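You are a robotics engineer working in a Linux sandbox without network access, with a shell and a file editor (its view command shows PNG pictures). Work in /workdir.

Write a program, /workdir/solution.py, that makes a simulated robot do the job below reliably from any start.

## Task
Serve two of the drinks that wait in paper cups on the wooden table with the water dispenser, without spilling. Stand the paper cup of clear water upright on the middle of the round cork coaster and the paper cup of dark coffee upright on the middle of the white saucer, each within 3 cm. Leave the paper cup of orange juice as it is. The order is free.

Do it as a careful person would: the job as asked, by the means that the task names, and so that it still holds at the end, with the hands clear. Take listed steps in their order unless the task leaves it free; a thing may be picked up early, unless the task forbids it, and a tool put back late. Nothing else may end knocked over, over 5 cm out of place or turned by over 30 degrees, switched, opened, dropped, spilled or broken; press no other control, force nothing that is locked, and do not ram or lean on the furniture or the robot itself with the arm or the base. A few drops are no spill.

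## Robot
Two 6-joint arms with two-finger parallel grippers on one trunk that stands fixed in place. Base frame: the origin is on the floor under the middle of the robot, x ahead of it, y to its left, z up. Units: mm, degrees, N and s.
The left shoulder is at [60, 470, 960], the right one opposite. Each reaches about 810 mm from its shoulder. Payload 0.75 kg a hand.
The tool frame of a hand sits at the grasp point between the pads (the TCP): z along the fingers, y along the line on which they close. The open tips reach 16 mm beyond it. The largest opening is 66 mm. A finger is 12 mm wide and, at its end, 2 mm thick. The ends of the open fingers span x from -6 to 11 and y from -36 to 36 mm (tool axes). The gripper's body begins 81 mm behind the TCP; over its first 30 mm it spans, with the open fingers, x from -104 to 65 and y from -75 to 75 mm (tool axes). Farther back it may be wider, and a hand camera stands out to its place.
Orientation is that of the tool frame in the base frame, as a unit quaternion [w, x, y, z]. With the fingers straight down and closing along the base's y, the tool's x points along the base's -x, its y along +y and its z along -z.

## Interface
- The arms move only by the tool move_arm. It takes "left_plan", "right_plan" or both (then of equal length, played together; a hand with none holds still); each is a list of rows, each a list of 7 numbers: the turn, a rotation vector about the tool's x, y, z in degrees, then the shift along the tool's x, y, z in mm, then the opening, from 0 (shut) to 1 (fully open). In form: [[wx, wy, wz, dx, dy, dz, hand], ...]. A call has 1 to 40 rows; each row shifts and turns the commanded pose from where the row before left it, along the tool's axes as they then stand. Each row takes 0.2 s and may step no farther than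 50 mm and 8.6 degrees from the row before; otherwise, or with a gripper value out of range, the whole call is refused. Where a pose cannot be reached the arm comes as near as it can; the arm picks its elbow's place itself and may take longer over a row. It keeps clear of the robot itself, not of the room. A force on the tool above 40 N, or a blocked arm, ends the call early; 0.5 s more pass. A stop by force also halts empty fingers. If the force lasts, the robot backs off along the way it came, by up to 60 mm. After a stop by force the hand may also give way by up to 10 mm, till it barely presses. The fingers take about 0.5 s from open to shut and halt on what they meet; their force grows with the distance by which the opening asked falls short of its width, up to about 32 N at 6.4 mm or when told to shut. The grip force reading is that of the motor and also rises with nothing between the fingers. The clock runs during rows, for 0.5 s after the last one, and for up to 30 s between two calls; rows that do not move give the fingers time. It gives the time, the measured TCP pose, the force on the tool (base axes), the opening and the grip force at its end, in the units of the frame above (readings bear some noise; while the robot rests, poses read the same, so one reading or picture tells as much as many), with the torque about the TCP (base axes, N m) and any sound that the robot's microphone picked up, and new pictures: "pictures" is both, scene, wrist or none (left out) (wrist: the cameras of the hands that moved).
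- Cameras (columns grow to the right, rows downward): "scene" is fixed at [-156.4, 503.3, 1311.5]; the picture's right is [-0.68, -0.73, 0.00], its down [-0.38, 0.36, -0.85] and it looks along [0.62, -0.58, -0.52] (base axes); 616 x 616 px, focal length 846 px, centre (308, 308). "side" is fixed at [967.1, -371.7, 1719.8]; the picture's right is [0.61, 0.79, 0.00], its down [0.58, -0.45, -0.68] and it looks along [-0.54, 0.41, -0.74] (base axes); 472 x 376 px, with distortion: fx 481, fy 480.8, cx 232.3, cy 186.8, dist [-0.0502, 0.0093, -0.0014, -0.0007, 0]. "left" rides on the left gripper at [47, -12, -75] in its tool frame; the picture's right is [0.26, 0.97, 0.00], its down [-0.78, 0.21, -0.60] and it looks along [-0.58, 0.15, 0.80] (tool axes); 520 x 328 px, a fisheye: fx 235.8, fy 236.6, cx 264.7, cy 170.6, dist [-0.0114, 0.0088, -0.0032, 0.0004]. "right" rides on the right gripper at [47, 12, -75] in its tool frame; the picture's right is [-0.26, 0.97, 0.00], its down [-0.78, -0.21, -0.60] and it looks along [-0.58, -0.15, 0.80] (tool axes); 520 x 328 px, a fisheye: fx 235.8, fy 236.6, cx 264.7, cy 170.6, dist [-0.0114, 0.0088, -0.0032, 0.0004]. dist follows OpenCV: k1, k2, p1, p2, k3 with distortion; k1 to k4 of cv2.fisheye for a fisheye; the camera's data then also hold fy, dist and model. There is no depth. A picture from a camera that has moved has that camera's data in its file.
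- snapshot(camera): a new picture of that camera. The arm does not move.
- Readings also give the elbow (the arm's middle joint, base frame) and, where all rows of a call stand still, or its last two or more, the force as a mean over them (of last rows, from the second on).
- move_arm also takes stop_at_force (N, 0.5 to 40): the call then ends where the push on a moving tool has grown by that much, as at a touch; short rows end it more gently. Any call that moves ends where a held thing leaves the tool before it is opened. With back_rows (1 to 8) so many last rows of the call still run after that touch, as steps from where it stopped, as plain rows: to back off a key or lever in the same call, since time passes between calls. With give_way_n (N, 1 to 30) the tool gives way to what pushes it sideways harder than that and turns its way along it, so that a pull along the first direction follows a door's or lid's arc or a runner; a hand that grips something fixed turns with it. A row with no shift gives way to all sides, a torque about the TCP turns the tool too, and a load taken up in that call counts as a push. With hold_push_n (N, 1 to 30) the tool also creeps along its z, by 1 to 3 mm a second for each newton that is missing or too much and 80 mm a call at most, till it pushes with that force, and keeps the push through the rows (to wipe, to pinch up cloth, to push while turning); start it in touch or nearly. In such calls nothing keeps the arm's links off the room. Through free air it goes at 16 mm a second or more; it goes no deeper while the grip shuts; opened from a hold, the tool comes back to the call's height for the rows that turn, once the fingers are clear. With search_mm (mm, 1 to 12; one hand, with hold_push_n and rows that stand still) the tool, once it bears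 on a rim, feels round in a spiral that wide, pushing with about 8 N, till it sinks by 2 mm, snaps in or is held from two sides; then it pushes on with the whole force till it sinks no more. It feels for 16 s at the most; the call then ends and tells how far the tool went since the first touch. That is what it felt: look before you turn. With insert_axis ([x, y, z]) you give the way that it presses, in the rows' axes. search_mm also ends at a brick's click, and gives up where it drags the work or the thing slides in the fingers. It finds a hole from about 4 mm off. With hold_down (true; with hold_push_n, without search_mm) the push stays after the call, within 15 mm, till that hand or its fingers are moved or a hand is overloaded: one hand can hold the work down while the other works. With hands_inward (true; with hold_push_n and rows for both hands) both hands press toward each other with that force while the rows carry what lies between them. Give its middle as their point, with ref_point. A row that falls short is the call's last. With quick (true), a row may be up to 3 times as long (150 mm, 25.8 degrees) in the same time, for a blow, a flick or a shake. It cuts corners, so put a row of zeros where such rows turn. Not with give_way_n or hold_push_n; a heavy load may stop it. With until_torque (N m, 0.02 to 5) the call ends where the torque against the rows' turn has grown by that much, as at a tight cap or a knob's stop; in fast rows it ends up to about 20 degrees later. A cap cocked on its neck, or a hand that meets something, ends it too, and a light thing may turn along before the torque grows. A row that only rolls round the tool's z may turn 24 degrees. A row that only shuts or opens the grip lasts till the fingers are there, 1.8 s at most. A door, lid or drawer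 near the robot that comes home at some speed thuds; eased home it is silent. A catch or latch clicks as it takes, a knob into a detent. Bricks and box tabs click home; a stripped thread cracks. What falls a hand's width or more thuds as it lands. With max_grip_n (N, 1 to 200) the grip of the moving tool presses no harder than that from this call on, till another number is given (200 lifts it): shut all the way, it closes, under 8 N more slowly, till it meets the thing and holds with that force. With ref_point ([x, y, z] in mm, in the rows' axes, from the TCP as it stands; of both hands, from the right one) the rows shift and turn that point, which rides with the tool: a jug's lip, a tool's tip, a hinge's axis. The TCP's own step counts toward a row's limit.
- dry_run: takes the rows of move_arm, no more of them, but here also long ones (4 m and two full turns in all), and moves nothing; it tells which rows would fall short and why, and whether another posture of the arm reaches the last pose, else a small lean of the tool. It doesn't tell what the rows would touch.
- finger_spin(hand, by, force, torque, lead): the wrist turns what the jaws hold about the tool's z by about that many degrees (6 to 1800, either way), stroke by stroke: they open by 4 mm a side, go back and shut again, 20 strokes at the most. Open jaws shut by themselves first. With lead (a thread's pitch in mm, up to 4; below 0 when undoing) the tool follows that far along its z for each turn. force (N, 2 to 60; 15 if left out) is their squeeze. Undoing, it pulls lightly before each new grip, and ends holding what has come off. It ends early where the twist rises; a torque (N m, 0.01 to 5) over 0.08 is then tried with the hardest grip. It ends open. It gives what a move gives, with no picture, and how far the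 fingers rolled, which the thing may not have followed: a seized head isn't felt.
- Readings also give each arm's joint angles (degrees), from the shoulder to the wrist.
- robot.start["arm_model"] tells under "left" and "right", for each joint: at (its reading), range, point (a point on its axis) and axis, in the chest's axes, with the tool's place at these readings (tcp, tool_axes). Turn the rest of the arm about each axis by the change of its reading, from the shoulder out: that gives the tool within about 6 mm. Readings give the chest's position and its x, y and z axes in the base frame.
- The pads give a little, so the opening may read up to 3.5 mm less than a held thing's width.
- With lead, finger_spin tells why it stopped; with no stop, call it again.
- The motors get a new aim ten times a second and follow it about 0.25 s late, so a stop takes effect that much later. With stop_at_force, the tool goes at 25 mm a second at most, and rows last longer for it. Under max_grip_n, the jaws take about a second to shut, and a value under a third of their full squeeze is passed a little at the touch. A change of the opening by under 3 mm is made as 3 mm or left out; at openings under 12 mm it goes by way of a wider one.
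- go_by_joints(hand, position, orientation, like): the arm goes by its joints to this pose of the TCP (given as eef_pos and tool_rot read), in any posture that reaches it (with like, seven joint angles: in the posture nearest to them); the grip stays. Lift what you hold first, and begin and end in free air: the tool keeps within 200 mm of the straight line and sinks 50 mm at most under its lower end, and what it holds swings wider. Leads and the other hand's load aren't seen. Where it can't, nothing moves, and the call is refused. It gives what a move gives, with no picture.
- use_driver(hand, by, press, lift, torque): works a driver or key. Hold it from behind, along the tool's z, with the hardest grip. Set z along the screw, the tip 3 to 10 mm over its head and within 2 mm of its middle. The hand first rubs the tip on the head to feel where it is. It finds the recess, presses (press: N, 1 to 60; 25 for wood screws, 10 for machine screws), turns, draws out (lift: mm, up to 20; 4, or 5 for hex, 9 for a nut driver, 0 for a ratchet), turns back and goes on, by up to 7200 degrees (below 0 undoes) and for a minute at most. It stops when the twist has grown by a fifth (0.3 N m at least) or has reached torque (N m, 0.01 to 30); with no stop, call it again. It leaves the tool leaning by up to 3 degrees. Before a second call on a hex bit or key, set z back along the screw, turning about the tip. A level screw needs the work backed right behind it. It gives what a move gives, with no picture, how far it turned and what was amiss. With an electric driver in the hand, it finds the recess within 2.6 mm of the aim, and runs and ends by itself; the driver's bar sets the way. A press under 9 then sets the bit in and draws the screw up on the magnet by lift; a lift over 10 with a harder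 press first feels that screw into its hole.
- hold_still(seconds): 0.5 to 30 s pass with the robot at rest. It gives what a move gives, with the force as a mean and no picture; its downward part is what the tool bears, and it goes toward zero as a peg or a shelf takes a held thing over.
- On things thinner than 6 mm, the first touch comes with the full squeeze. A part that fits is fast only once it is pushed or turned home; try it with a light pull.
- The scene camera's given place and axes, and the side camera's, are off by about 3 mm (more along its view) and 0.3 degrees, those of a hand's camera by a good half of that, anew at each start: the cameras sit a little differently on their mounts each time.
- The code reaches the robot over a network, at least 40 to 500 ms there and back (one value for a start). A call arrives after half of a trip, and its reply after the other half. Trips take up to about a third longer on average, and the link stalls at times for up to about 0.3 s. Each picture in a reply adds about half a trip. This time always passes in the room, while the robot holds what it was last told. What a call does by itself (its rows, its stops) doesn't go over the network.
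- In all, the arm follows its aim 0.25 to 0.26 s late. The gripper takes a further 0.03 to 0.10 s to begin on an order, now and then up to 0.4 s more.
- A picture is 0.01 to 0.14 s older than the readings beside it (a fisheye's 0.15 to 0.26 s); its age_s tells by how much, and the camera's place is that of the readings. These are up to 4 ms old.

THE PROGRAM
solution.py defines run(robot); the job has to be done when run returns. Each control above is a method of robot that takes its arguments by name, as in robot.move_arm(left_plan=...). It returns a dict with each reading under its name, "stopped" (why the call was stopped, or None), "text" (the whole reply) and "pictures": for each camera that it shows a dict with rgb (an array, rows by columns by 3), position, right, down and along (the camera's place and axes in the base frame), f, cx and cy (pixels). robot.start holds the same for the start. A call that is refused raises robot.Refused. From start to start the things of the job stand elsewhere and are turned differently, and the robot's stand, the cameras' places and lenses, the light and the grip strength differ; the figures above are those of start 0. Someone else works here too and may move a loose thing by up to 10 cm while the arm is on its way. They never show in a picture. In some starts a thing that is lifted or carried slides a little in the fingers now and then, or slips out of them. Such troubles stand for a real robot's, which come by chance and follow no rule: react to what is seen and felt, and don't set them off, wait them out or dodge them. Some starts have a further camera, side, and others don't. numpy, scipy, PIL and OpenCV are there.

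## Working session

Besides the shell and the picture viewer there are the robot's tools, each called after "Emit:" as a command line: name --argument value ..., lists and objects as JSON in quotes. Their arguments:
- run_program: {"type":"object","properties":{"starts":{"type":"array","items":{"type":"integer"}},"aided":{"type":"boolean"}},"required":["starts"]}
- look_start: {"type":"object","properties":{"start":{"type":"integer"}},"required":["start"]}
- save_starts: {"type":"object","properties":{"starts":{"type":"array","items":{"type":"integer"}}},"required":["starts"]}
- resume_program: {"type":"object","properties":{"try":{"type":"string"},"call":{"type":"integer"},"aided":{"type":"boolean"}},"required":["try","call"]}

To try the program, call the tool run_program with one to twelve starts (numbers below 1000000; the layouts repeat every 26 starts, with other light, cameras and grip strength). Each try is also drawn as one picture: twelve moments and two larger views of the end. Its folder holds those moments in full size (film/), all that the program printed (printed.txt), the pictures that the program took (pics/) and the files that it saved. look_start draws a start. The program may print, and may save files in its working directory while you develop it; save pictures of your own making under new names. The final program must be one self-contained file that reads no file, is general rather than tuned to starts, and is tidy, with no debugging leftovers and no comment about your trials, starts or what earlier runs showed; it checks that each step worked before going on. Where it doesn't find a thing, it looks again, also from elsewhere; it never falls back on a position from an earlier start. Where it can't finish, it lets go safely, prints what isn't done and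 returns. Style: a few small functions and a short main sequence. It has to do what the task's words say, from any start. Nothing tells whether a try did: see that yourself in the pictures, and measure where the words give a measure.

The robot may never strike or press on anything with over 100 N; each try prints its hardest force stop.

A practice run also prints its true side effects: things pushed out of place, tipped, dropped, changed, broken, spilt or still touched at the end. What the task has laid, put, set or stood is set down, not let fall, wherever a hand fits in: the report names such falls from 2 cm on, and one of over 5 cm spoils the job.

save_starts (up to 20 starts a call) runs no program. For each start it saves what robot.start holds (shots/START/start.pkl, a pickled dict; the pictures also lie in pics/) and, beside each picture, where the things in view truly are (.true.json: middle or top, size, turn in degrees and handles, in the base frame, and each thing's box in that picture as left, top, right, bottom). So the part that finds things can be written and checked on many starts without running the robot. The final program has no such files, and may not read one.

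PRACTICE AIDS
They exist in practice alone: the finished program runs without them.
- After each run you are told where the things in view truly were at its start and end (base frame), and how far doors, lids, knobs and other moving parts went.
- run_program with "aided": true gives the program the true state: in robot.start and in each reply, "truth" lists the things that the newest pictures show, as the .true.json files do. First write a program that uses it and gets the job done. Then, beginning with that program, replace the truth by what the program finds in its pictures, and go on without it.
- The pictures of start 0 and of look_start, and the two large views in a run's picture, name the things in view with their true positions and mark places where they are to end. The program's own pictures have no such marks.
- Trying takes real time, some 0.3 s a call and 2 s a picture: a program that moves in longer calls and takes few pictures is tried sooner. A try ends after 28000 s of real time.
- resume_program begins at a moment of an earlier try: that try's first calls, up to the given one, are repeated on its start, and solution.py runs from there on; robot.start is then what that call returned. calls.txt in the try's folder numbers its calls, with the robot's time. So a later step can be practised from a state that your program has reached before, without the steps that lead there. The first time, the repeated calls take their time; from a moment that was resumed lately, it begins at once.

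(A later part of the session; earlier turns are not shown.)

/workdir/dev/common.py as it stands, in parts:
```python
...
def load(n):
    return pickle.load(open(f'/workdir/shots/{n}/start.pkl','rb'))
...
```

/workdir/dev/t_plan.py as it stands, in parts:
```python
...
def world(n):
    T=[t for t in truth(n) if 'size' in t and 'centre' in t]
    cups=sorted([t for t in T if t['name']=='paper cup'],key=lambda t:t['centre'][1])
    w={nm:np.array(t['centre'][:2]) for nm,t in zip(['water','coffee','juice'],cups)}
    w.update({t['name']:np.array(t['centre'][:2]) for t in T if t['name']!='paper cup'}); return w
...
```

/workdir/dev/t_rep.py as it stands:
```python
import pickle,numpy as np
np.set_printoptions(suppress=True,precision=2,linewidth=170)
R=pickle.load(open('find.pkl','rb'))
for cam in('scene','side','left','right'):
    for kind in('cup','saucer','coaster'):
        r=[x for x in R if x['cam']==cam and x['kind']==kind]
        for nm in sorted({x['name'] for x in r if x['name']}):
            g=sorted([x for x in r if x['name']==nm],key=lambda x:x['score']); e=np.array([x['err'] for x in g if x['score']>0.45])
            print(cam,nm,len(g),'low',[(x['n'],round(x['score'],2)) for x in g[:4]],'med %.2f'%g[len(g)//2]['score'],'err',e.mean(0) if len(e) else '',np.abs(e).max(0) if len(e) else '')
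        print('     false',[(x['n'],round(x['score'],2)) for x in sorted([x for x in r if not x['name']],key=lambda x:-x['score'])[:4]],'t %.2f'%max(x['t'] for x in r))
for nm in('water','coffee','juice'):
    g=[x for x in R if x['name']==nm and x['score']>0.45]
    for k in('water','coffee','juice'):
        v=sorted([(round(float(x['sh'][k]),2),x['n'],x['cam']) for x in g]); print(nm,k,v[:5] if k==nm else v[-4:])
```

View /workdir/start0/pics/000_scene.png

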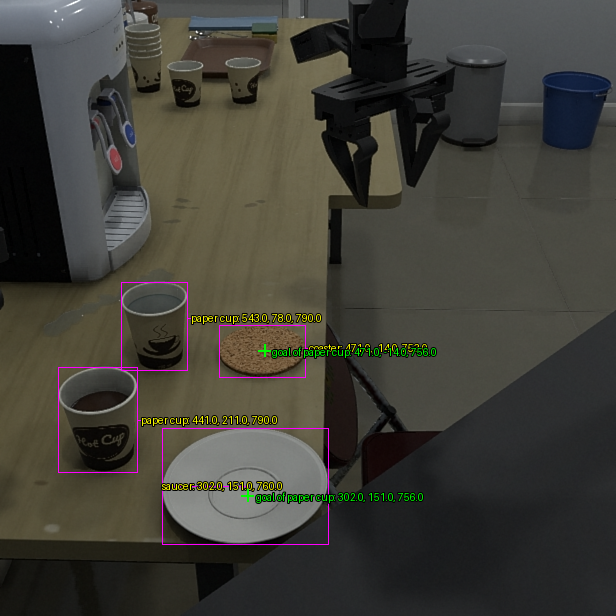

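```bash
cd /workdir; cat runs/004_start0/printed.txt | head -80; cat runs/007_start3/printed.txt | head -60
```

```text
cmd [383.1 250.4 920. ] err [2.3 0.6 0.5] rot [0.1 0.1 0.4] F [6.2, -3.9, 1.5] open 65.9 0.0 None 2.6 []
cmd [383.1 250.4 855. ] err [ 4.1 -1.4  6. ] rot [-0.3 -0.8  0.2] F [4.7, -0.8, 7.1] open 65.9 0.1 None 4.3 []
  cup mid [444.6 209.1 787.2] tilt [ 0.8 -1.3] score 2.03 in tool [  4.2  -1.3 101.6] truth [([441.0, 211.0, 790.0], 0)]
cmd [386.6 248.5 782.2] err [0.1 1.3 2.4] rot [ 0.4 -0.1  0.1] F [-7.6, 6.1, 7.1] open 65.9 0.0 None 6.3 []
cmd [386.6 247.3 779.8] err [0.  1.  2.8] rot [ 0.3 -0.2  0.1] F [-5.2, 6.1, 8.3] open 65.9 0.0 None 7.1 []
  cup mid [444.2 208.  788.3] tilt [ 0.6 -1.4] score 1.92 in tool [-53.7  -1.   45.7] truth [([441.0, 211.0, 790.0], 0)]
cmd [415.5 227.6 779.8] err [-1.2  0.4  2. ] rot [ 0.  -0.4  0.1] F [-9.2, 6.3, 5.8] open 65.9 0.0 None 9.3 []
cmd [416.5 227.4 781.3] err [-2.1  1.   0. ] rot [ 0.2 -0.2  0.1] F [-9.4, 6.9, 2.7] open 65.9 0.1 None 10.2 []
cmd [417.3 226.9 783.3] err [-2.8  1.7 -2.7] rot [0.4 0.1 0.1] F [-7.5, 4.6, -0.1] open 65.9 0.0 None 11.0 []
cmd [418.  226.1 786. ] err [-2.4  2.4 -5.6] rot [0.6 0.4 0. ] F [-6.7, 3.1, -4.7] open 65.9 0.1 None 11.8 []
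cmd [417.6 225.4 789. ] err [-2.6  4.  -9.6] rot [0.9 0.9 0.2] F [-0.8, 1.9, -11.3] open 65.9 0.1 None 12.7 []
  cup mid [443.9 208.9 789.2] tilt [-0. -1.] score 1.70 in tool [-32.4  -0.8  17.5] truth [([441.0, 211.0, 790.0], 0)]
cmd [446.6 205.  793.7] err [0.1 2.6 3.2] rot [ 0.1 -0.4  0.3] F [-9.0, 8.7, 4.9] open 65.9 0.1 None 15.0 []
cmd [443.8 206.4 781. ] err [2.  1.5 4.2] rot [ 0.2 -0.3  0.1] F [-3.5, 3.2, 6.8] open 65.9 0.0 None 16.1 []
cmd [441.9 207.4 780. ] err [ 5.1 -0.   5.9] rot [-0.1 -0.7  0.1] F [5.0, 0.1, 5.1] open 65.9 0.2 None 16.9 []
cmd [438.8 209.  778.3] err [ 5.5 -0.8  6.1] rot [-0.1 -0.7  0.3] F [5.3, -1.5, 6.2] open 65.9 0.0 None 17.7 []
  cup mid [444.9 209.7 788.8] tilt [-1.4  0.3] score 1.39 in tool [-2.9  1.6 -3.3] truth [([441.0, 211.0, 790.0], 0)]
cmd [438.8 209.  778.3] err [ 4.4 -1.2  5.6] rot [-0.2 -0.9 -0.1] F [1.8, -1.9, 6.2] open 50.5 4.4 None 20.2 []
  cup mid [445.9 207.9 788.6] tilt [ 1.1 -1.3] score 1.16 in tool [-4.9  1.6 -1.7] truth [([439.0, 209.0, 790.0], 0)]
cmd [438.8 209.  823.3] err [ 0.1  2.4 -9.5] rot [0.8 0.4 0.2] F [9.6, -4.6, -11.6] open 46.0 4.9 None 24.2 []
  cup mid [460.6 198.9 801.4] tilt [ 1.8 -2.1] score 1.49 in tool [-9.3  1.7 26.3] truth [([435.0, 212.0, 822.0], 1)]
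cmd [302.  151.  823.3] err [ 2.8  3.5 -8.6] rot [1.2 0.4 0.4] F [8.9, -8.9, -10.7] open 46.0 5.6 None 29.8 []
  cup mid [321.8 136.1 802.4] tilt [ 1.6 -2.7] score 1.51 in tool [-9.5  2.2 26.2] truth [([301.0, 155.0, 823.0], 1)]
cmd [299.2 147.5 814.5] err [3.6 1.6 2.2] rot [ 0.1 -0.4  0.3] F [1.6, 1.2, 6.5] open 46.0 5.0 None 31.4 []
cmd [298.4 149.4 803.7] err [ 3.9 -0.3  4.2] rot [-0.1 -0.7  0.4] F [3.0, -2.9, 5.6] open 46.0 4.8 None 32.5 []
cmd [298.4 149.4 799.7] err [3.4 0.1 3.4] rot [ 0.2 -0.6  0.3] F [0.4, -1.8, 5.2] open 46.0 4.9 None 33.7 []
cmd [298.4 149.4 795.7] err [2.7 0.2 3.6] rot [ 0.  -0.7  0.1] F [1.7, -4.7, 7.0] open 46.0 5.2 None 34.9 []
cmd [298.4 149.4 791.7] err [2.5 0.9 3. ] rot [ 0.1 -0.6  0.3] F [1.5, 0.1, 6.0] open 46.0 5.1 None 36.2 []
cmd [298.4 149.4 787.7] err [2.1 1.6 2.2] rot [ 0.2 -0.5  0.3] F [-2.0, 1.4, 6.1] open 46.0 5.3 None 37.4 []
cmd [298.4 149.4 783.7] err [2.4 1.1 4.1] rot [ 0.1 -0.7  0.3] F [-5.4, 5.2, 10.1] open 46.0 5.3 None 38.6 []
cmd [298.4 149.4 779.7] err [2.7 1.2 4.6] rot [-0.1 -0.7  0.2] F [-4.9, 6.0, 9.9] open 46.0 5.0 None 39.9 []
cmd [298.4 149.4 775.7] err [2.8 0.9 4.7] rot [-0.2 -1.   0.3] F [-4.3, 6.7, 11.4] open 44.6 4.8 None 41.1 []
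cmd [298.4 149.4 771.7] err [2.7 1.  4.3] rot [-0.1 -0.9  0.1] F [-4.3, 4.5, 11.2] open 43.1 5.8 None 42.9 []
cmd [298.4 149.4 767.7] err [3.1 0.6 4.9] rot [-0.2 -1.1  0.2] F [-4.2, 6.1, 11.6] open 42.8 5.1 None 44.1 []
  cup mid [313.7 136.7 786.3] tilt [ 0.3 -1.3] score 1.39 in tool [-22.4   1.8   3.4] truth [([297.0, 152.0, 796.0], 0)]
cmd [298.4 149.4 767.7] err [3.6 0.7 5. ] rot [-0.1 -1.2  0.3] F [0.5, 2.2, 1.0] open 65.7 0.1 None 46.9 []
  cup mid [300.9 149.6 796.3] tilt [-1.6  1.6] score 1.29 in tool [-16.8  -0.9 -16.7] truth [([297.0, 152.0, 796.0], 0)]
cmd [262.1 197.2 782.7] err [ 23.5 -27.   -9.8] rot [ 0.2 -0.3 -0.3] F [4.5, -9.6, -6.9] open 65.7 0.2 None 49.1 []
cmd [262.1 197.2 902.7] err [ 18.  -21.4 -18.2] rot [ 1.5  0.1 -0.3] F [-2.2, -0.2, -10.7] open 65.7 0.0 None 51.0 []
  cup mid [296.6 152.2 794.9] tilt [ 0.4 -0.8] score 1.65 in tool [41.2 -2.2 84.6] truth [([293.0, 156.0, 796.0], 0)]
left cmd [-32.4 353.1 992.7] err [ 0.8 -0.9] lat 0.0 rot [-0.   0.4 -0.6] [  0.6 102.4   0.   77.3   0.5] None []
left cmd [-10. 370. 980.] err [ 0.4 -5.5] lat -1.1 rot [0.5 1.3 0.1] [ -1.1 108.4   0.6  64.1  -0.5] None []
right cmd [ 54.  486.8 994.8] err [ 1.  -5.8] lat 0.3 rot [-0.   0.5  0.4] [27.1 65.   0.  88.5  0.4] None []
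right cmd [ 10. 370. 980.] err [ 0.6 -5.3] lat 1.8 rot [-0.9  0.9 -0. ] [ -1.3 108.7   1.1  63.6  -0.8] None []
left cmd [-26.5 396.4 950. ] err [0.7 2.5] lat 1.1 rot [-0.1 -0.  -0.1] [ -9.8 139.1   3.5  -1.3  -3.5] None []
left cmd [-26.5 423.9 862. ] err [-2.   2.8] lat 0.4 rot [-0.2  0.1 -0. ] [  9.9 139.1   0.7 -20.8  -0.7] None []
      d 130 cup err fwd/left/up [-2.3 18.1  1.1] axis fwd/left [0.6 3.4] score 0.83
left cmd [-26.5 455.4 837.4] err [-2.3  2.7] lat -0.4 rot [-0.1  0.2  0.1] [ 18.3 132.7   0.4 -22.7  -0.4] None []
      d 90 cup err fwd/left/up [ 2.2 19.6 -2.1] axis fwd/left [5.7 4.7] score 0.76
left cmd [-26.5 479.1 818.9] err [-1.5  2.8] lat -0.5 rot [-0.1  0.2  0.1] [ 24.2 127.3   0.4 -23.3  -0.5] None []
      d 60 cup err fwd/left/up [-2.6 17.6  0.9] axis fwd/left [0.8 3.4] score 0.83
left cmd [-26.5 396.4 950. ] err [ 1.5 -3.7] lat -1.4 rot [0.1 0.5 0. ] [ -8.7 139.2   2.3  -2.   -2.2] None []
left cmd [-10. 370. 980.] err [-2.5  0.7] lat -1.7 rot [ 0.5 -0.3  0.1] [ -2.9 109.4   0.6  63.2  -0.4] None []
right cmd [ 44.6 637.2 950. ] err [-3.4  2.3] lat -2.5 rot [-0.1  0.3  0.3] [29.6 82.9  0.9 15.9 -0.8] None []
right cmd [ 44.6 664.8 862. ] err [-2.4  2.7] lat -0.7 rot [0.  0.3 0.4] [42.6 77.8  0.9  8.  -0.6] None []
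      d 130 cup err fwd/left/up [ -1.9   6.1 -17.5] axis fwd/left [ 3.6 -1.7] score 0.67
right cmd [ 44.6 696.3 837.4] err [-1.4  3.5] lat -0.5 rot [-0.1 -0.1  0.4] [51.2 66.2  0.9 10.7 -0.6] None []
      d 90 cup err fwd/left/up [ -1.5   5.2 -15.7] axis fwd/left [ 3.6 -1.4] score 0.71
right cmd [ 44.6 719.9 818.9] err [-1.1  3.5] lat -0.5 rot [-0.1 -0.   0.3] [58.5 55.2  0.6 14.4 -0.3] None []
      d 60 cup err fwd/left/up [ -1.2   4.6 -14.2] axis fwd/left [ 3.4 -1.7] score 0.65
right cmd [ 44.6 637.2 950. ] err [  1.  -14.8] lat -0.1 rot [-0.1  1.2  0.3] [32.  82.   0.7 15.3 -0.4] None []
```

```bash
cd /workdir; ls runs/004_start0/pics | grep png | tr '\n' ' '; cat runs/004_start0/calls.txt | cut -c1-140 | head -70; python3 -c "
import cv2,glob,numpy as np,sys
sys.path.append('dev')
from common import bright
fs=sorted(glob.glob('runs/004_start0/pics/*_left.png'))
print(fs)
ims=[cv2.imread(f) for f in fs[1:]]
ims=[(255*(i/255.)**0.6).astype(np.uint8) for i in ims]
while len(ims)%3: ims.append(0*ims[0])
cv2.imwrite('view/m.png',np.vstack([np.hstack(ims[i:i+3]) for i in range(0,len(ims),3)]))
"
```

```text
000_left.png 000_right.png 000_scene.png 000_side.png 003_left.png 007_left.png 014_left.png 020_left.png 021_scene.png 022_left.png 023_scene.png 024_left.png 025_scene.png 026_left.png 040_left.png 041_scene.png 042_left.png 044_scene.png 045_left.png 1 2.6 s move_arm
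2 4.3 s move_arm
3 4.4 s snapshot
4 6.3 s move_arm
5 7.1 s move_arm
6 7.2 s snapshot
7 9.3 s move_arm
8 10.2 s move_arm
9 11.0 s move_arm
10 11.8 s move_arm
11 12.7 s move_arm
12 12.8 s snapshot
13 15.0 s move_arm
14 16.1 s move_arm
15 16.9 s move_arm
16 17.7 s move_arm
17 17.9 s snapshot
18 20.2 s move_arm
19 20.4 s snapshot
20 24.2 s move_arm
21 24.4 s snapshot
22 29.8 s move_arm
23 30.0 s snapshot
24 31.4 s move_arm
25 32.5 s move_arm
26 33.7 s move_arm
27 34.9 s move_arm
28 36.2 s move_arm
29 37.4 s move_arm
30 38.6 s move_arm
31 39.9 s move_arm
32 41.1 s move_arm
33 42.9 s move_arm
34 44.1 s move_arm
35 44.2 s snapshot
36 46.9 s move_arm
37 47.1 s snapshot
38 49.1 s move_arm
39 51.0 s move_arm
40 51.2 s snapshot
['runs/004_start0/pics/000_left.png', 'runs/004_start0/pics/003_left.png', 'runs/004_start0/pics/007_left.png', 'runs/004_start0/pics/014_left.png', 'runs/004_start0/pics/020_left.png', 'runs/004_start0/pics/022_left.png', 'runs/004_start0/pics/024_left.png', 'runs/004_start0/pics/026_left.png', 'runs/004_start0/pics/040_left.png', 'runs/004_start0/pics/042_left.png', 'runs/004_start0/pics/045_left.png']
```

View /workdir/view/m.png

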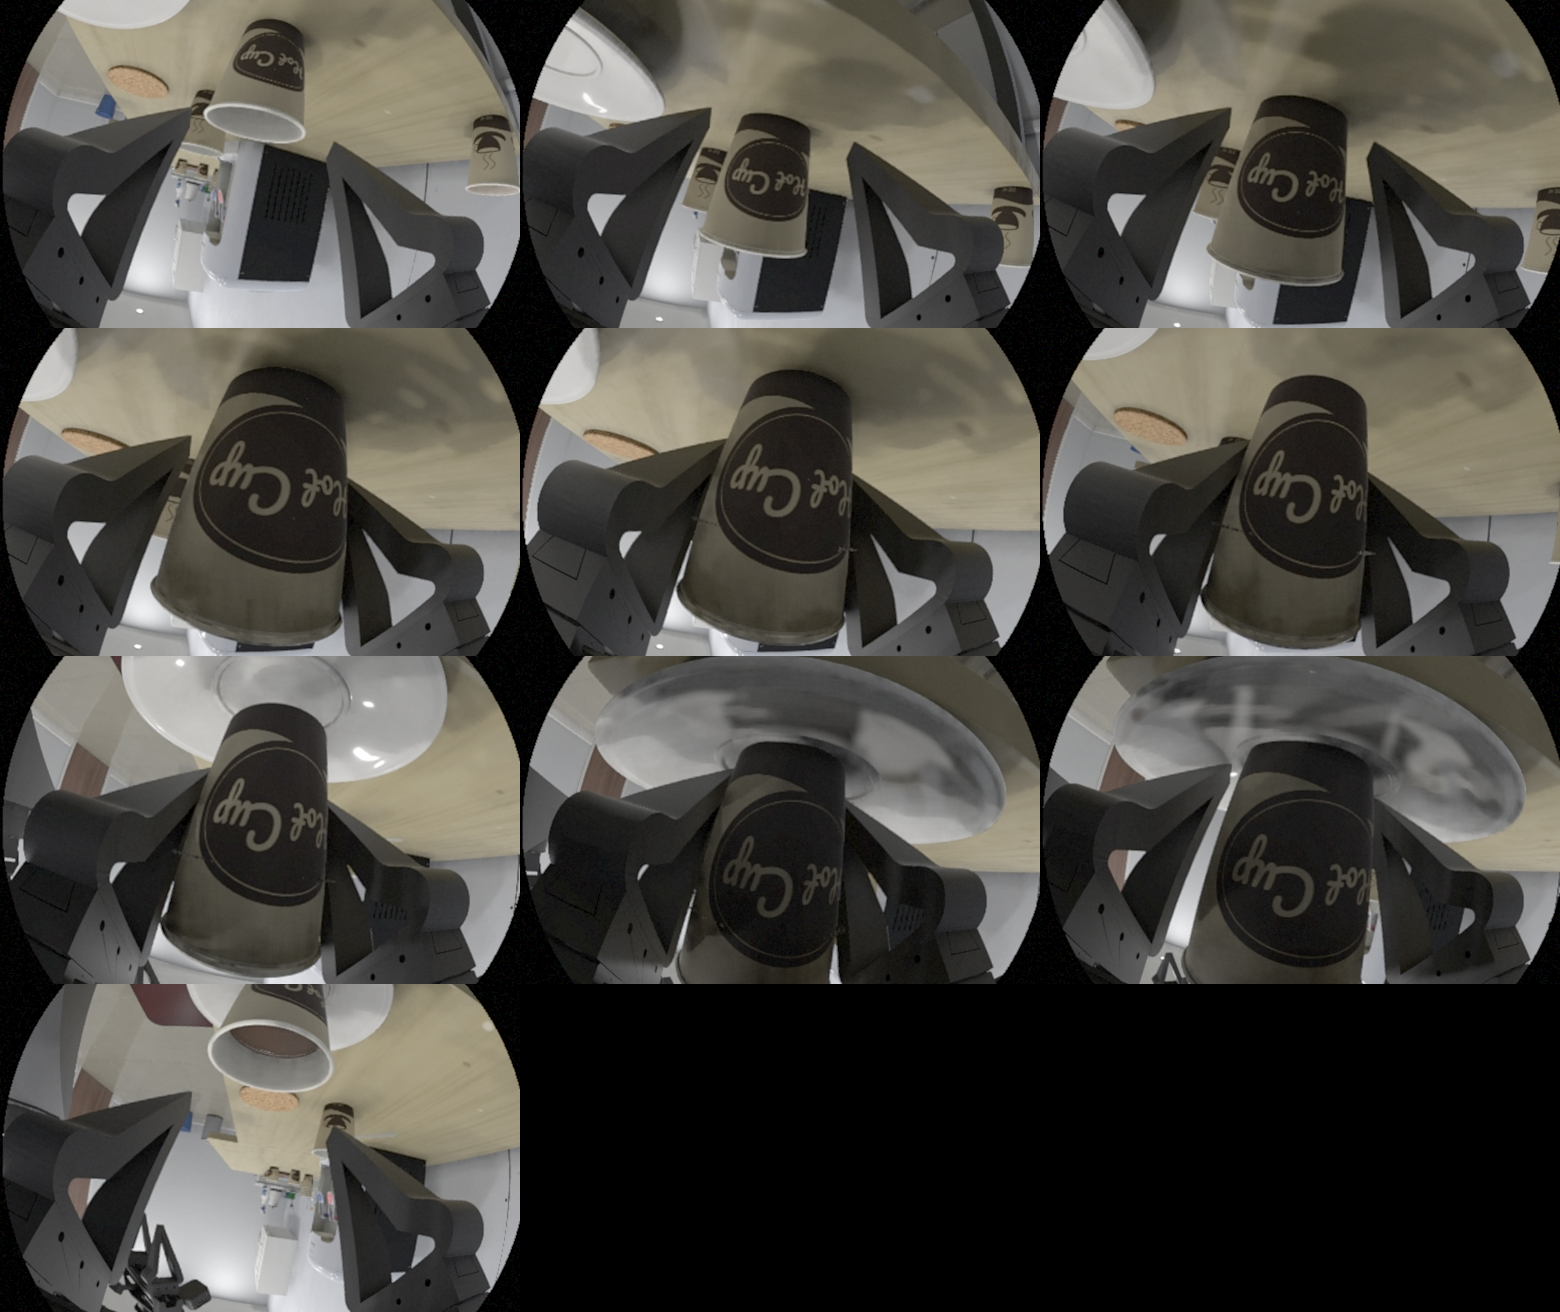

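```bash
cd /workdir/dev; python3 t_rep.py; grep -h "short\|cmd" ../runs/007_start21/printed.txt ../runs/007_start4/printed.txt | cut -c1-170; python3 -c "
from common import *
s=load(0); print(s.keys()); print(s['arm_model']['left']); print({k:v for k,v in s['pictures']['left'].items() if k!='rgb'})"; nproc
```

```text
scene coffee 46 low [(114, 0.51), (110, 0.55), (117, 0.74), (111, 0.75)] med 0.82 err [-2.12  2.12 -0.21] [12.32 13.39  0.96]
scene juice 10 low [(25, 0.46), (103, 0.65), (9, 0.67), (108, 0.77)] med 0.79 err [-1.83  2.19 -0.17] [12.05 11.9   0.68]
scene water 46 low [(106, 0.36), (13, 0.57), (1, 0.61), (5, 0.65)] med 0.76 err [-1.27  1.2  -0.23] [10.72  9.09  0.95]
     false [(7, 0.32), (10, 0.32), (23, 0.28), (20, 0.28)] t 0.32
scene saucer 46 low [(104, 0.84), (8, 0.86), (18, 0.94), (4, 0.98)] med 0.99 err [-2.88  2.2   0.03] [14.49 12.42  0.33]
     false [(107, 0.42), (4, 0.41), (1, 0.4), (101, 0.39)] t 0.08
scene coaster 46 low [(4, 0.79), (104, 0.8), (0, 0.84), (10, 0.87)] med 0.92 err [-1.21 -0.01  0.04] [9.59 8.01 0.23]
     false [(4, 0.46), (104, 0.37), (6, 0.37), (103, 0.36)] t 0.09
side coffee 34 low [(107, 0.62), (109, 0.63), (13, 0.64), (7, 0.64)] med 0.71 err [-0.77  0.6  -0.18] [11.63  9.47  0.76]
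side juice 18 low [(10, 0.46), (108, 0.52), (113, 0.62), (107, 0.63)] med 0.69 err [-1.43 -0.23 -0.18] [8.63 6.7  0.55]
side water 43 low [(107, 0.51), (113, 0.56), (3, 0.56), (16, 0.58)] med 0.66 err [ 0.12  0.2  -0.41] [14.02  9.74  1.63]
     false [(13, 0.51), (18, 0.45), (101, 0.44), (118, 0.37)] t 0.30
side saucer 46 low [(21, 0.58), (113, 0.77), (18, 0.79), (2, 0.81)] med 0.95 err [-1.25  1.05  0.07] [10.64  9.67  0.38]
     false [(9, 0.42), (6, 0.38), (15, 0.37), (21, 0.37)] t 0.08
side coaster 45 low [(3, 0.58), (18, 0.61), (11, 0.64), (103, 0.64)] med 0.72 err [-0.75 -0.48  0.06] [8.46 7.23 0.36]
     false [(109, 0.53), (6, 0.44), (5, 0.42), (112, 0.42)] t 0.08
left coffee 35 low [(7, 0.11), (110, 0.14), (10, 0.34), (4, 0.36)] med 0.63 err [-1.6  -0.65 -3.99] [13.7  14.05 12.64]
left juice 25 low [(110, 0.13), (13, 0.41), (20, 0.48), (10, 0.52)] med 0.60 err [ -1.71  -4.95 -10.72] [18.55 18.39 23.78]
left water 12 low [(5, 0.04), (110, 0.11), (0, 0.13), (4, 0.16)] med 0.27 err [-11.82  -6.63 -12.44] [28.03 10.88 12.44]
     false [(22, 0.53), (105, 0.33), (105, 0.33), (1, 0.26)] t 0.27
left saucer 43 low [(111, 0.38), (104, 0.41), (109, 0.41), (113, 0.42)] med 0.60 err [-0.65 -2.3  -0.12] [30.67 32.85  0.63]
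     false [(108, 0.48), (101, 0.45), (7, 0.43), (21, 0.43)] t 0.09
left coaster 38 low [(10, 0.31), (115, 0.34), (0, 0.37), (115, 0.4)] med 0.65 err [-3.   -1.26 -0.07] [44.82 45.65  0.64]
     false [(106, 0.64), (2, 0.58), (1, 0.56), (13, 0.53)] t 0.08
right coffee 15 low [(0, 0.09), (5, 0.13), (25, 0.14), (11, 0.15)] med 0.36 err [ 6.99  4.17 -6.05] [17.19 10.7  13.93]
right water 24 low [(103, 0.09), (19, 0.13), (107, 0.28), (100, 0.29)] med 0.43 err [ 11.74 -16.47  -9.44] [22.18 39.36 15.31]
     false [(108, 0.33), (23, 0.28), (2, 0.28), (110, 0.23)] t 0.30
right saucer 46 low [(116, 0.31), (114, 0.33), (117, 0.39), (18, 0.41)] med 0.68 err [ 3.12 -6.6  -0.26] [27.03 38.44  0.88]
     false [(18, 0.5), (101, 0.48), (118, 0.41), (19, 0.4)] t 0.10
right coaster 48 low [(2, 0.25), (1, 0.28), (4, 0.43), (10, 0.47)] med 0.75 err [-0.7  -8.15 -0.05] [41.51 40.09  0.77]
     false [(20, 0.5), (8, 0.48), (16, 0.46), (2, 0.45)] t 0.09
water water [(0.42, 23, 'right'), (0.44, 106, 'right'), (0.48, 1, 'scene'), (0.5, 9, 'right'), (0.56, 118, 'side')]
water coffee [(0.0, 118, 'side'), (0.0, 119, 'scene'), (0.0, 119, 'side'), (0.02, 106, 'right')]
water juice [(0.0, 118, 'scene'), (0.0, 118, 'side'), (0.0, 119, 'scene'), (0.0, 119, 'side')]
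coffee water [(0.61, 2, 'side'), (0.66, 109, 'side'), (0.69, 20, 'side'), (0.69, 114, 'side')]
coffee coffee [(0.02, 103, 'right'), (0.05, 109, 'side'), (0.06, 3, 'side'), (0.12, 114, 'side'), (0.14, 20, 'side')]
coffee juice [(0.0, 118, 'right'), (0.0, 118, 'scene'), (0.0, 119, 'left'), (0.0, 119, 'scene')]
juice water [(0.0, 117, 'scene'), (0.01, 113, 'side'), (0.02, 9, 'side'), (0.02, 101, 'side')]
juice coffee [(0.0, 116, 'left'), (0.0, 117, 'scene'), (0.01, 111, 'left'), (0.03, 20, 'left')]
juice juice [(0.21, 117, 'scene'), (0.23, 20, 'left'), (0.23, 108, 'scene'), (0.24, 7, 'side'), (0.25, 25, 'scene')]
left cmd [-41.8 417.9 977.7] err [ 1.6 -1.8] lat -0.1 rot [ 0.1  0.2 -0.3] [13.3 88.8  0.  78.2  0.4] None []
left cmd [-10. 370. 980.] err [ 1.1 -5.6] lat -1.5 rot [ 0.7  0.8 -0. ] [ -1.2 108.6   0.8  63.5  -0.6] None []
right cmd [ 45.5 481.6 970. ] err [ -1.2 -15.5] lat 0.6 rot [-0.1  1.7  0.3] [27.2 71.5  0.1 83.   0.3] None []
right cmd [ 10. 370. 980.] err [ 1.3 -5.4] lat 2.5 rot [-0.8  1.1 -0.2] [ -1.1 108.3   0.9  63.9  -0.7] None []
left cmd [-28.8 376.6 950. ] err [ 0.8 -0.3] lat 0.4 rot [-0.1  0.4 -0.5] [-13.  142.7  -0.3  -1.2   0.7] None []
left cmd [-28.8 404.2 862. ] err [-2.5  2.5] lat -0.4 rot [-0.1 -0.  -0.2] [  7.5 143.3   0.2 -22.8   0. ] None []
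left cmd [-28.8 435.7 837.4] err [-1.8  2.8] lat -1.5 rot [ 0.2  0.2 -0. ] [ 16.3 136.9   0.  -25.1   0.1] None []
left cmd [-28.8 459.3 818.9] err [-2.   2.8] lat -1.1 rot [ 0.2  0.2 -0. ] [ 22.3 131.7  -0.1 -25.9   0.2] None []
left cmd [-28.8 376.6 950. ] err [ 2.8 -1.6] lat -1.5 rot [ 0.3  0.1 -0.1] [-12.5 142.7  -2.   -1.9   2.1] None []
left cmd [-10. 370. 980.] err [-1.3  1. ] lat -2.0 rot [ 0.8 -0.2  0.1] [ -2.7 109.1   0.9  63.4  -0.6] None []
right cmd [ 38.9 570.4 950. ] err [-4.4  2.5] lat -1.7 rot [0.1 0.2 0.3] [ 18.1 102.1  -0.1   8.1   0.4] None []
right cmd [ 38.9 598.  862. ] err [-1.7  4.2] lat 1.7 rot [-0.1  0.2  0.4] [32.  98.   1.3 -1.8 -0.8] None []
right cmd [ 38.9 629.5 837.4] err [-0.7  5.1] lat -0.7 rot [ 0.  -0.2  0.5] [39.6 89.2  2.4 -1.  -2. ] None []
right cmd [ 38.9 653.2 818.9] err [-0.5  4.5] lat 0.0 rot [-0.1 -0.2  0.3] [45.6 81.7  1.4  0.6 -1.1] None []
right cmd [ 38.9 570.4 950. ] err [  3.1 -11.5] lat 2.8 rot [-0.1  0.9  0.1] [ 20.7 100.6  -0.7   7.7   1. ] None []
left cmd [-30.3 354.5 996.6] err [1.2 0.1] lat 0.3 rot [-0.1  0.3 -0.2] [  0.8 101.3  -0.1  78.3   0.3] None []
left cmd [-10. 370. 980.] err [ 0.5 -5.2] lat -3.2 rot [0.3 1.  0.2] [ -1.3 108.6   0.2  63.7   0. ] None []
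right cmd [  60.9  451.8 1032.4] err [ 0.9 -3.1] lat -0.1 rot [0.  0.4 0.4] [19.1 70.   0.  91.4  0.4] None []
right cmd [ 10. 370. 980.] err [-0.  -9.1] lat 1.6 rot [-1.   1.2  0.1] [ -1.  109.    1.1  63.2  -0.8] None []
left cmd [-28.9 442.5 950. ] err [2.  6.4] lat 1.1 rot [-0.1 -0.4 -0. ] [ -2.  129.8   6.   -0.2  -6.1] None []
left cmd [-28.9 470.  862. ] err [-2.8  1.4] lat -1.2 rot [0.1 0.3 0.1] [ 15.6 129.3   0.2 -16.7  -0.3] None []
left cmd [-28.9 501.6 837.4] err [-2.6  1.9] lat -1.2 rot [0.  0.3 0. ] [ 23.4 122.4   0.4 -17.4  -0.3] None []
left cmd [-28.9 525.2 818.9] err [-2.2  1.8] lat -1.1 rot [0.1 0.3 0.2] [ 29.1 116.8  -0.1 -17.5  -0.1] None []
left cmd [-28.9 442.5 950. ] err [ 3.  -5.4] lat -0.9 rot [0.1 0.6 0.2] [ -0.3 129.8   0.4  -0.9  -0.6] None []
left cmd [-10. 370. 980.] err [-2.2  0.6] lat -2.4 rot [ 0.4 -0.3  0.2] [ -2.8 109.3   0.5  63.2  -0.3] None []
right cmd [ 44.1 645.8 950. ] err [-3.2  2. ] lat -1.9 rot [-0.2  0.4  0.6] [31.3 80.1  1.9 17.2 -1.4] None []
right cmd [ 44.1 673.3 862. ] err [-3.4  1.8] lat -0.2 rot [-0.4  0.5  0.5] [44.1 75.   3.2  9.4 -2.8] None []
right cmd [ 44.1 704.9 837.4] err [-1.4  3. ] lat -0.1 rot [-0.3  0.1  0.5] [53.  62.5  1.2 12.7 -0.8] None []
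right cmd [ 44.1 728.5 818.9] err [-0.4  1.9] lat 0.7 rot [-0.3  0.2  0.5] [61.1 50.   1.  17.1 -0.5] None []
right cmd [ 44.1 645.8 950. ] err [  0.7 -20.4] lat -0.3 rot [-0.3  1.6  0.5] [34.  79.4  1.4 16.3 -0.9] None []
dict_keys(['stopped', 'text', 'time', 'left_eef_pos', 'left_tool_rot', 'left_contact_force', 'left_wrist_torque', 'left_opening', 'left_finger_force', 'left_joint angles', 'left_elbow', 'right_eef_pos', 'right_tool_rot', 'right_contact_force', 'right_wrist_torque', 'right_opening', 'right_finger_force', 'right_joint angles', 'right_elbow', 'chest position', 'chest axes', 'pictures', 'arm_model'])
{'at': [17.22, 6.42, 0.0, 105.7, 0.03, 68.63, 17.2], 'range': [[-175.0, 175.0], [-104.0, 70.0], [0.0, 0.0], [2.0, 178.0], [-175.0, 175.0], [-105.0, 126.0], [-175.0, 175.0]], 'point': [[60.0, 470.0, -48.0], [60.0, 470.0, 0.0], [60.0, 470.0, 0.0], [148.5, 442.6, 291.5], [325.5, 387.7, 216.2], [414.0, 360.3, 178.5], [412.7, 360.6, 73.8]], 'axis': [[0.0, 0.0, -1.0], [0.2961, 0.9552, 0.0], [0.0, 0.0, 0.0], [0.2961, 0.9552, 0.0], [-0.8849, 0.2743, 0.3764], [0.2959, 0.9552, -0.0005], [0.0125, -0.0033, 0.9999]], 'slides': [False, False, False, False, False, False, False], 'tcp': [411.6, 360.9, -21.2], 'tool_axes': [[-0.9999, -0.0006, 0.0117], [-0.0005, 1.0, 0.0034], [-0.0117, 0.0033, -0.9999]]}
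{'position': array([ 365.6,  347.3, 1014.2]), 'right': array([-0.256 ,  0.9666,  0.0066]), 'down': array([0.7837, 0.2035, 0.587 ]), 'along': array([ 0.566 ,  0.1555, -0.8095]), 'f': 235.8, 'cx': 264.7, 'cy': 170.6, 'fy': 236.6, 'dist': array([-0.0114,  0.0088, -0.0032,  0.0004]), 'model': 'fisheye', 'age_s': 0.195}
2
```

```bash
cd /workdir/dev; python3 t_plan.py; python3 -c "
from t_plan import *
for n in range(26): print(n,world(n))
" | sed 's/array//g'
```

```text
-60 35 420:17 gap -10; -60 35 390:29 gap -25; -60 45 420:6 gap -5; -60 45 390:15 gap -20; -60 55 390:0 gap -10; -60 55 360:20 gap -19; -53 35 390:0 gap 11; -53 35 360:12 gap -7; -53 45 360:0 gap -1; -53 55 360:0 gap 8; -45 35 330:0 gap 6; 
0 0.1s c/L/44 goal+0 r460>400 c0.0,0.1 g93 | w/L/44 goal+0 r622>634 c0.0,0.0 g76
1 0.1s w/R/38 goal+0 r690>579 c0.0,0.0 g95 | c/L/38 goal+0 r503>503 c0.0,0.0 g81
2 0.1s w/R/38 goal+0 r655>485 c0.0,0.0 g190 | c/L/38 goal+0 r541>459 c0.0,0.0 g78
3 0.1s c/L/38 goal+0 r526>477 c0.0,0.0 g102 | w/L/38 goal+0 r677>714 c0.0,0.8 g58
4 4.2s c/L/38 goal+0 r572>484 c0.0,0.0 g61 | w/L/44 [550.  60.] r685>638 c0.0,0.0 g47 | w/R/38 goal+0 r721>628 c0.5,0.0 g37
5 0.1s c/L/38 goal+0 r554>464 c0.0,0.0 g71 | w/L/50 goal+0 r684>678 c0.0,0.0 g70
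6 5.7s w/R/38 goal+0 r685>569 c0.0,0.0 g47 | c/L/50 goal+12 r443>417 c0.0,0.6 g70
7 0.1s w/R/38 goal+0 r658>531 c0.0,0.0 g160 | c/L/38 goal+0 r513>545 c0.0,0.0 g98
8 0.1s c/L/38 goal+0 r495>466 c0.0,0.0 g91 | w/R/38 goal+0 r707>578 c0.1,0.0 g79
9 0.1s c/L/38 goal+0 r568>467 c0.0,0.0 g86 | w/L/44 goal+0 r699>680 c0.1,0.1 g64
10 0.8s c/L/38 [570. 300.] r512>537 c0.0,0.0 g60 | w/L/38 goal+0 r632>657 c0.2,0.0 g28 | c/L/38 goal+0 r537>482 c0.0,0.0 g60
11 5.0s c/L/38 goal+0 r500>444 c0.0,0.0 g126 | w/L/44 [570.  40.] r671>667 c0.0,0.0 g71 | w/R/38 goal+0 r721>672 c0.4,0.0 g104
12 2.6s w/L/44 [570.  40.] r688>667 c0.2,0.0 g36 | c/L/38 goal+0 r538>521 c0.0,0.0 g71 | w/R/38 goal+0 r721>637 c0.4,0.0 g29
13 0.6s c/L/38 goal+0 r534>441 c0.0,0.0 g88 | w/L/38 [570.  20.] r658>680 c0.0,0.0 g67 | w/R/38 goal+0 r707>638 c0.1,0.0 g121
14 0.1s c/L/38 goal+0 r481>500 c0.0,0.0 g98 | w/R/38 goal+0 r705>553 c0.0,0.0 g53
15 3.7s c/L/38 [510. 240.] r499>505 c0.0,0.0 g99 | w/L/44 goal+0 r667>667 c0.0,0.0 g48 | c/L/38 goal+0 r505>515 c0.0,0.0 g78
16 0.9s c/L/38 goal+0 r529>467 c0.0,0.0 g113 | w/L/38 [590.  20.] r696>695 c0.0,0.0 g108 | w/R/38 goal+0 r721>649 c0.5,0.0 g131
17 0.3s c/L/38 goal+0 r520>450 c0.0,0.0 g86 | w/L/38 [570.  40.] r667>667 c0.0,0.0 g77 | w/R/38 goal+0 r721>608 c0.4,0.0 g106
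18 0.1s w/R/38 goal+0 r695>543 c0.0,0.0 g88 | c/L/38 goal+0 r518>474 c0.0,0.0 g125
19 0.1s w/L/50 goal+0 r631>667 c0.1,0.0 g43 | c/L/38 goal+0 r472>482 c0.0,0.0 g112
20 0.1s c/L/38 goal+0 r506>417 c0.0,0.1 g70 | w/R/38 goal+0 r731>626 c0.9,0.0 g93
21 0.1s w/R/38 goal+0 r700>535 c0.0,0.0 g183 | c/L/38 goal+0 r506>510 c0.0,0.0 g50
22 0.0s c/L/38 goal+0 r552>478 c0.0,0.0 g61 | w/L/50 goal+0 r669>691 c0.0,0.2 g66
23 0.1s c/L/38 goal+0 r473>430 c0.0,0.0 g142 | w/L/38 goal+0 r670>671 c0.0,0.1 g56
24 0.1s w/L/38 goal+0 r695>700 c0.0,0.0 g70 | c/L/38 goal+0 r512>512 c0.0,0.0 g119
25 0.1s w/R/38 goal+0 r698>541 c0.0,0.0 g141 | c/L/44 goal+0 r493>460 c0.0,0.0 g111
0 {'water': ([543.,  78.]), 'coffee': ([441., 211.]), 'juice': ([556., 448.]), 'coaster': ([471., -14.]), 'saucer': ([302., 151.])}
1 {'water': ([556.,  11.]), 'coffee': ([468., 175.]), 'juice': ([630., 374.]), 'coaster': ([462., -52.]), 'saucer': ([375.,  77.])}
2 {'water': ([569., -57.]), 'coffee': ([535., 209.]), 'juice': ([624., 370.]), 'coaster': ([ 409., -133.]), 'saucer': ([350., 114.])}
3 {'water': ([606.,  69.]), 'coffee': ([531., 235.]), 'juice': ([640., 456.]), 'saucer': ([356.,  95.]), 'coaster': ([532., -66.])}
4 {'water': ([617.,  70.]), 'coffee': ([561., 193.]), 'juice': ([617., 434.]), 'saucer': ([363.,  92.]), 'coaster': ([479.,  -1.])}
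5 {'water': ([601.,  51.]), 'coffee': ([533., 180.]), 'juice': ([602., 402.]), 'saucer': ([348., 105.]), 'coaster': ([493., -52.])}
6 {'water': ([475.,  75.]), 'coffee': ([398., 183.]), 'juice': ([521., 412.]), 'coaster': ([376.,   4.]), 'saucer': ([267., 115.])}
7 {'water': ([577., -62.]), 'coffee': ([477., 171.]), 'juice': ([600., 333.]), 'coaster': ([ 466., -127.]), 'saucer': ([387.,  33.])}
8 {'water': ([550.,  40.]), 'coffee': ([462., 180.]), 'juice': ([591., 342.]), 'coaster': ([472., -64.]), 'saucer': ([338.,  95.])}
9 {'water': ([634.,  71.]), 'coffee': ([580., 240.]), 'juice': ([660., 414.]), 'saucer': ([407., 156.]), 'coaster': ([520., -32.])}
10 {'water': ([592., 128.]), 'coffee': ([525., 255.]), 'juice': ([656., 419.]), 'coaster': ([512.,  -7.]), 'saucer': ([420., 148.])}
11 {'water': ([617.,  95.]), 'coffee': ([520., 274.]), 'juice': ([661., 477.]), 'saucer': ([376., 157.]), 'coaster': ([597., -66.])}
12 {'water': ([614.,  61.]), 'coffee': ([537., 221.]), 'juice': ([653., 399.]), 'coaster': ([ 579., -100.]), 'saucer': ([440., 113.])}
13 {'water': ([584.,  72.]), 'coffee': ([538., 230.]), 'juice': ([622., 438.]), 'coaster': ([565., -80.]), 'saucer': ([355., 141.])}
14 {'water': ([555.,  32.]), 'coffee': ([453., 192.]), 'juice': ([562., 371.]), 'saucer': ([350.,  62.]), 'coaster': ([451., -78.])}
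15 {'water': ([593.,  69.]), 'coffee': ([481., 202.]), 'juice': ([619., 436.]), 'saucer': ([381.,  67.]), 'coaster': ([488., -42.])}
16 {'water': ([619.,  54.]), 'coffee': ([525., 216.]), 'juice': ([622., 438.]), 'saucer': ([321.,  82.]), 'coaster': ([583., -85.])}
17 {'water': ([584.,  57.]), 'coffee': ([503., 196.]), 'juice': ([593., 412.]), 'saucer': ([338., 115.]), 'coaster': ([ 543., -100.])}
18 {'water': ([580.,  -8.]), 'coffee': ([462., 142.]), 'juice': ([568., 366.]), 'coaster': ([ 480., -125.]), 'saucer': ([313.,  69.])}
19 {'water': ([581., 113.]), 'coffee': ([486., 265.]), 'juice': ([626., 443.]), 'saucer': ([402., 130.]), 'coaster': ([513., -20.])}
20 {'water': ([541.,  81.]), 'coffee': ([500., 220.]), 'juice': ([593., 409.]), 'saucer': ([324., 147.]), 'coaster': ([ 565., -100.])}
21 {'water': ([605., -30.]), 'coffee': ([504., 226.]), 'juice': ([593., 340.]), 'coaster': ([440., -92.]), 'saucer': ([339.,  43.])}
22 {'water': ([596.,  69.]), 'coffee': ([537., 191.]), 'coaster': ([491., -71.]), 'saucer': ([349.,  89.])}
23 {'water': ([612.,  90.]), 'coffee': ([489., 269.]), 'juice': ([650., 466.]), 'saucer': ([381., 183.]), 'coaster': ([519., -20.])}
24 {'water': ([611.,  45.]), 'coffee': ([521., 247.]), 'juice': ([631., 447.]), 'coaster': ([501., -74.]), 'saucer': ([411.,  97.])}
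25 {'water': ([600., -27.]), 'coffee': ([452., 171.]), 'juice': ([557., 376.]), 'coaster': ([ 491., -143.]), 'saucer': ([303.,  79.])}
```

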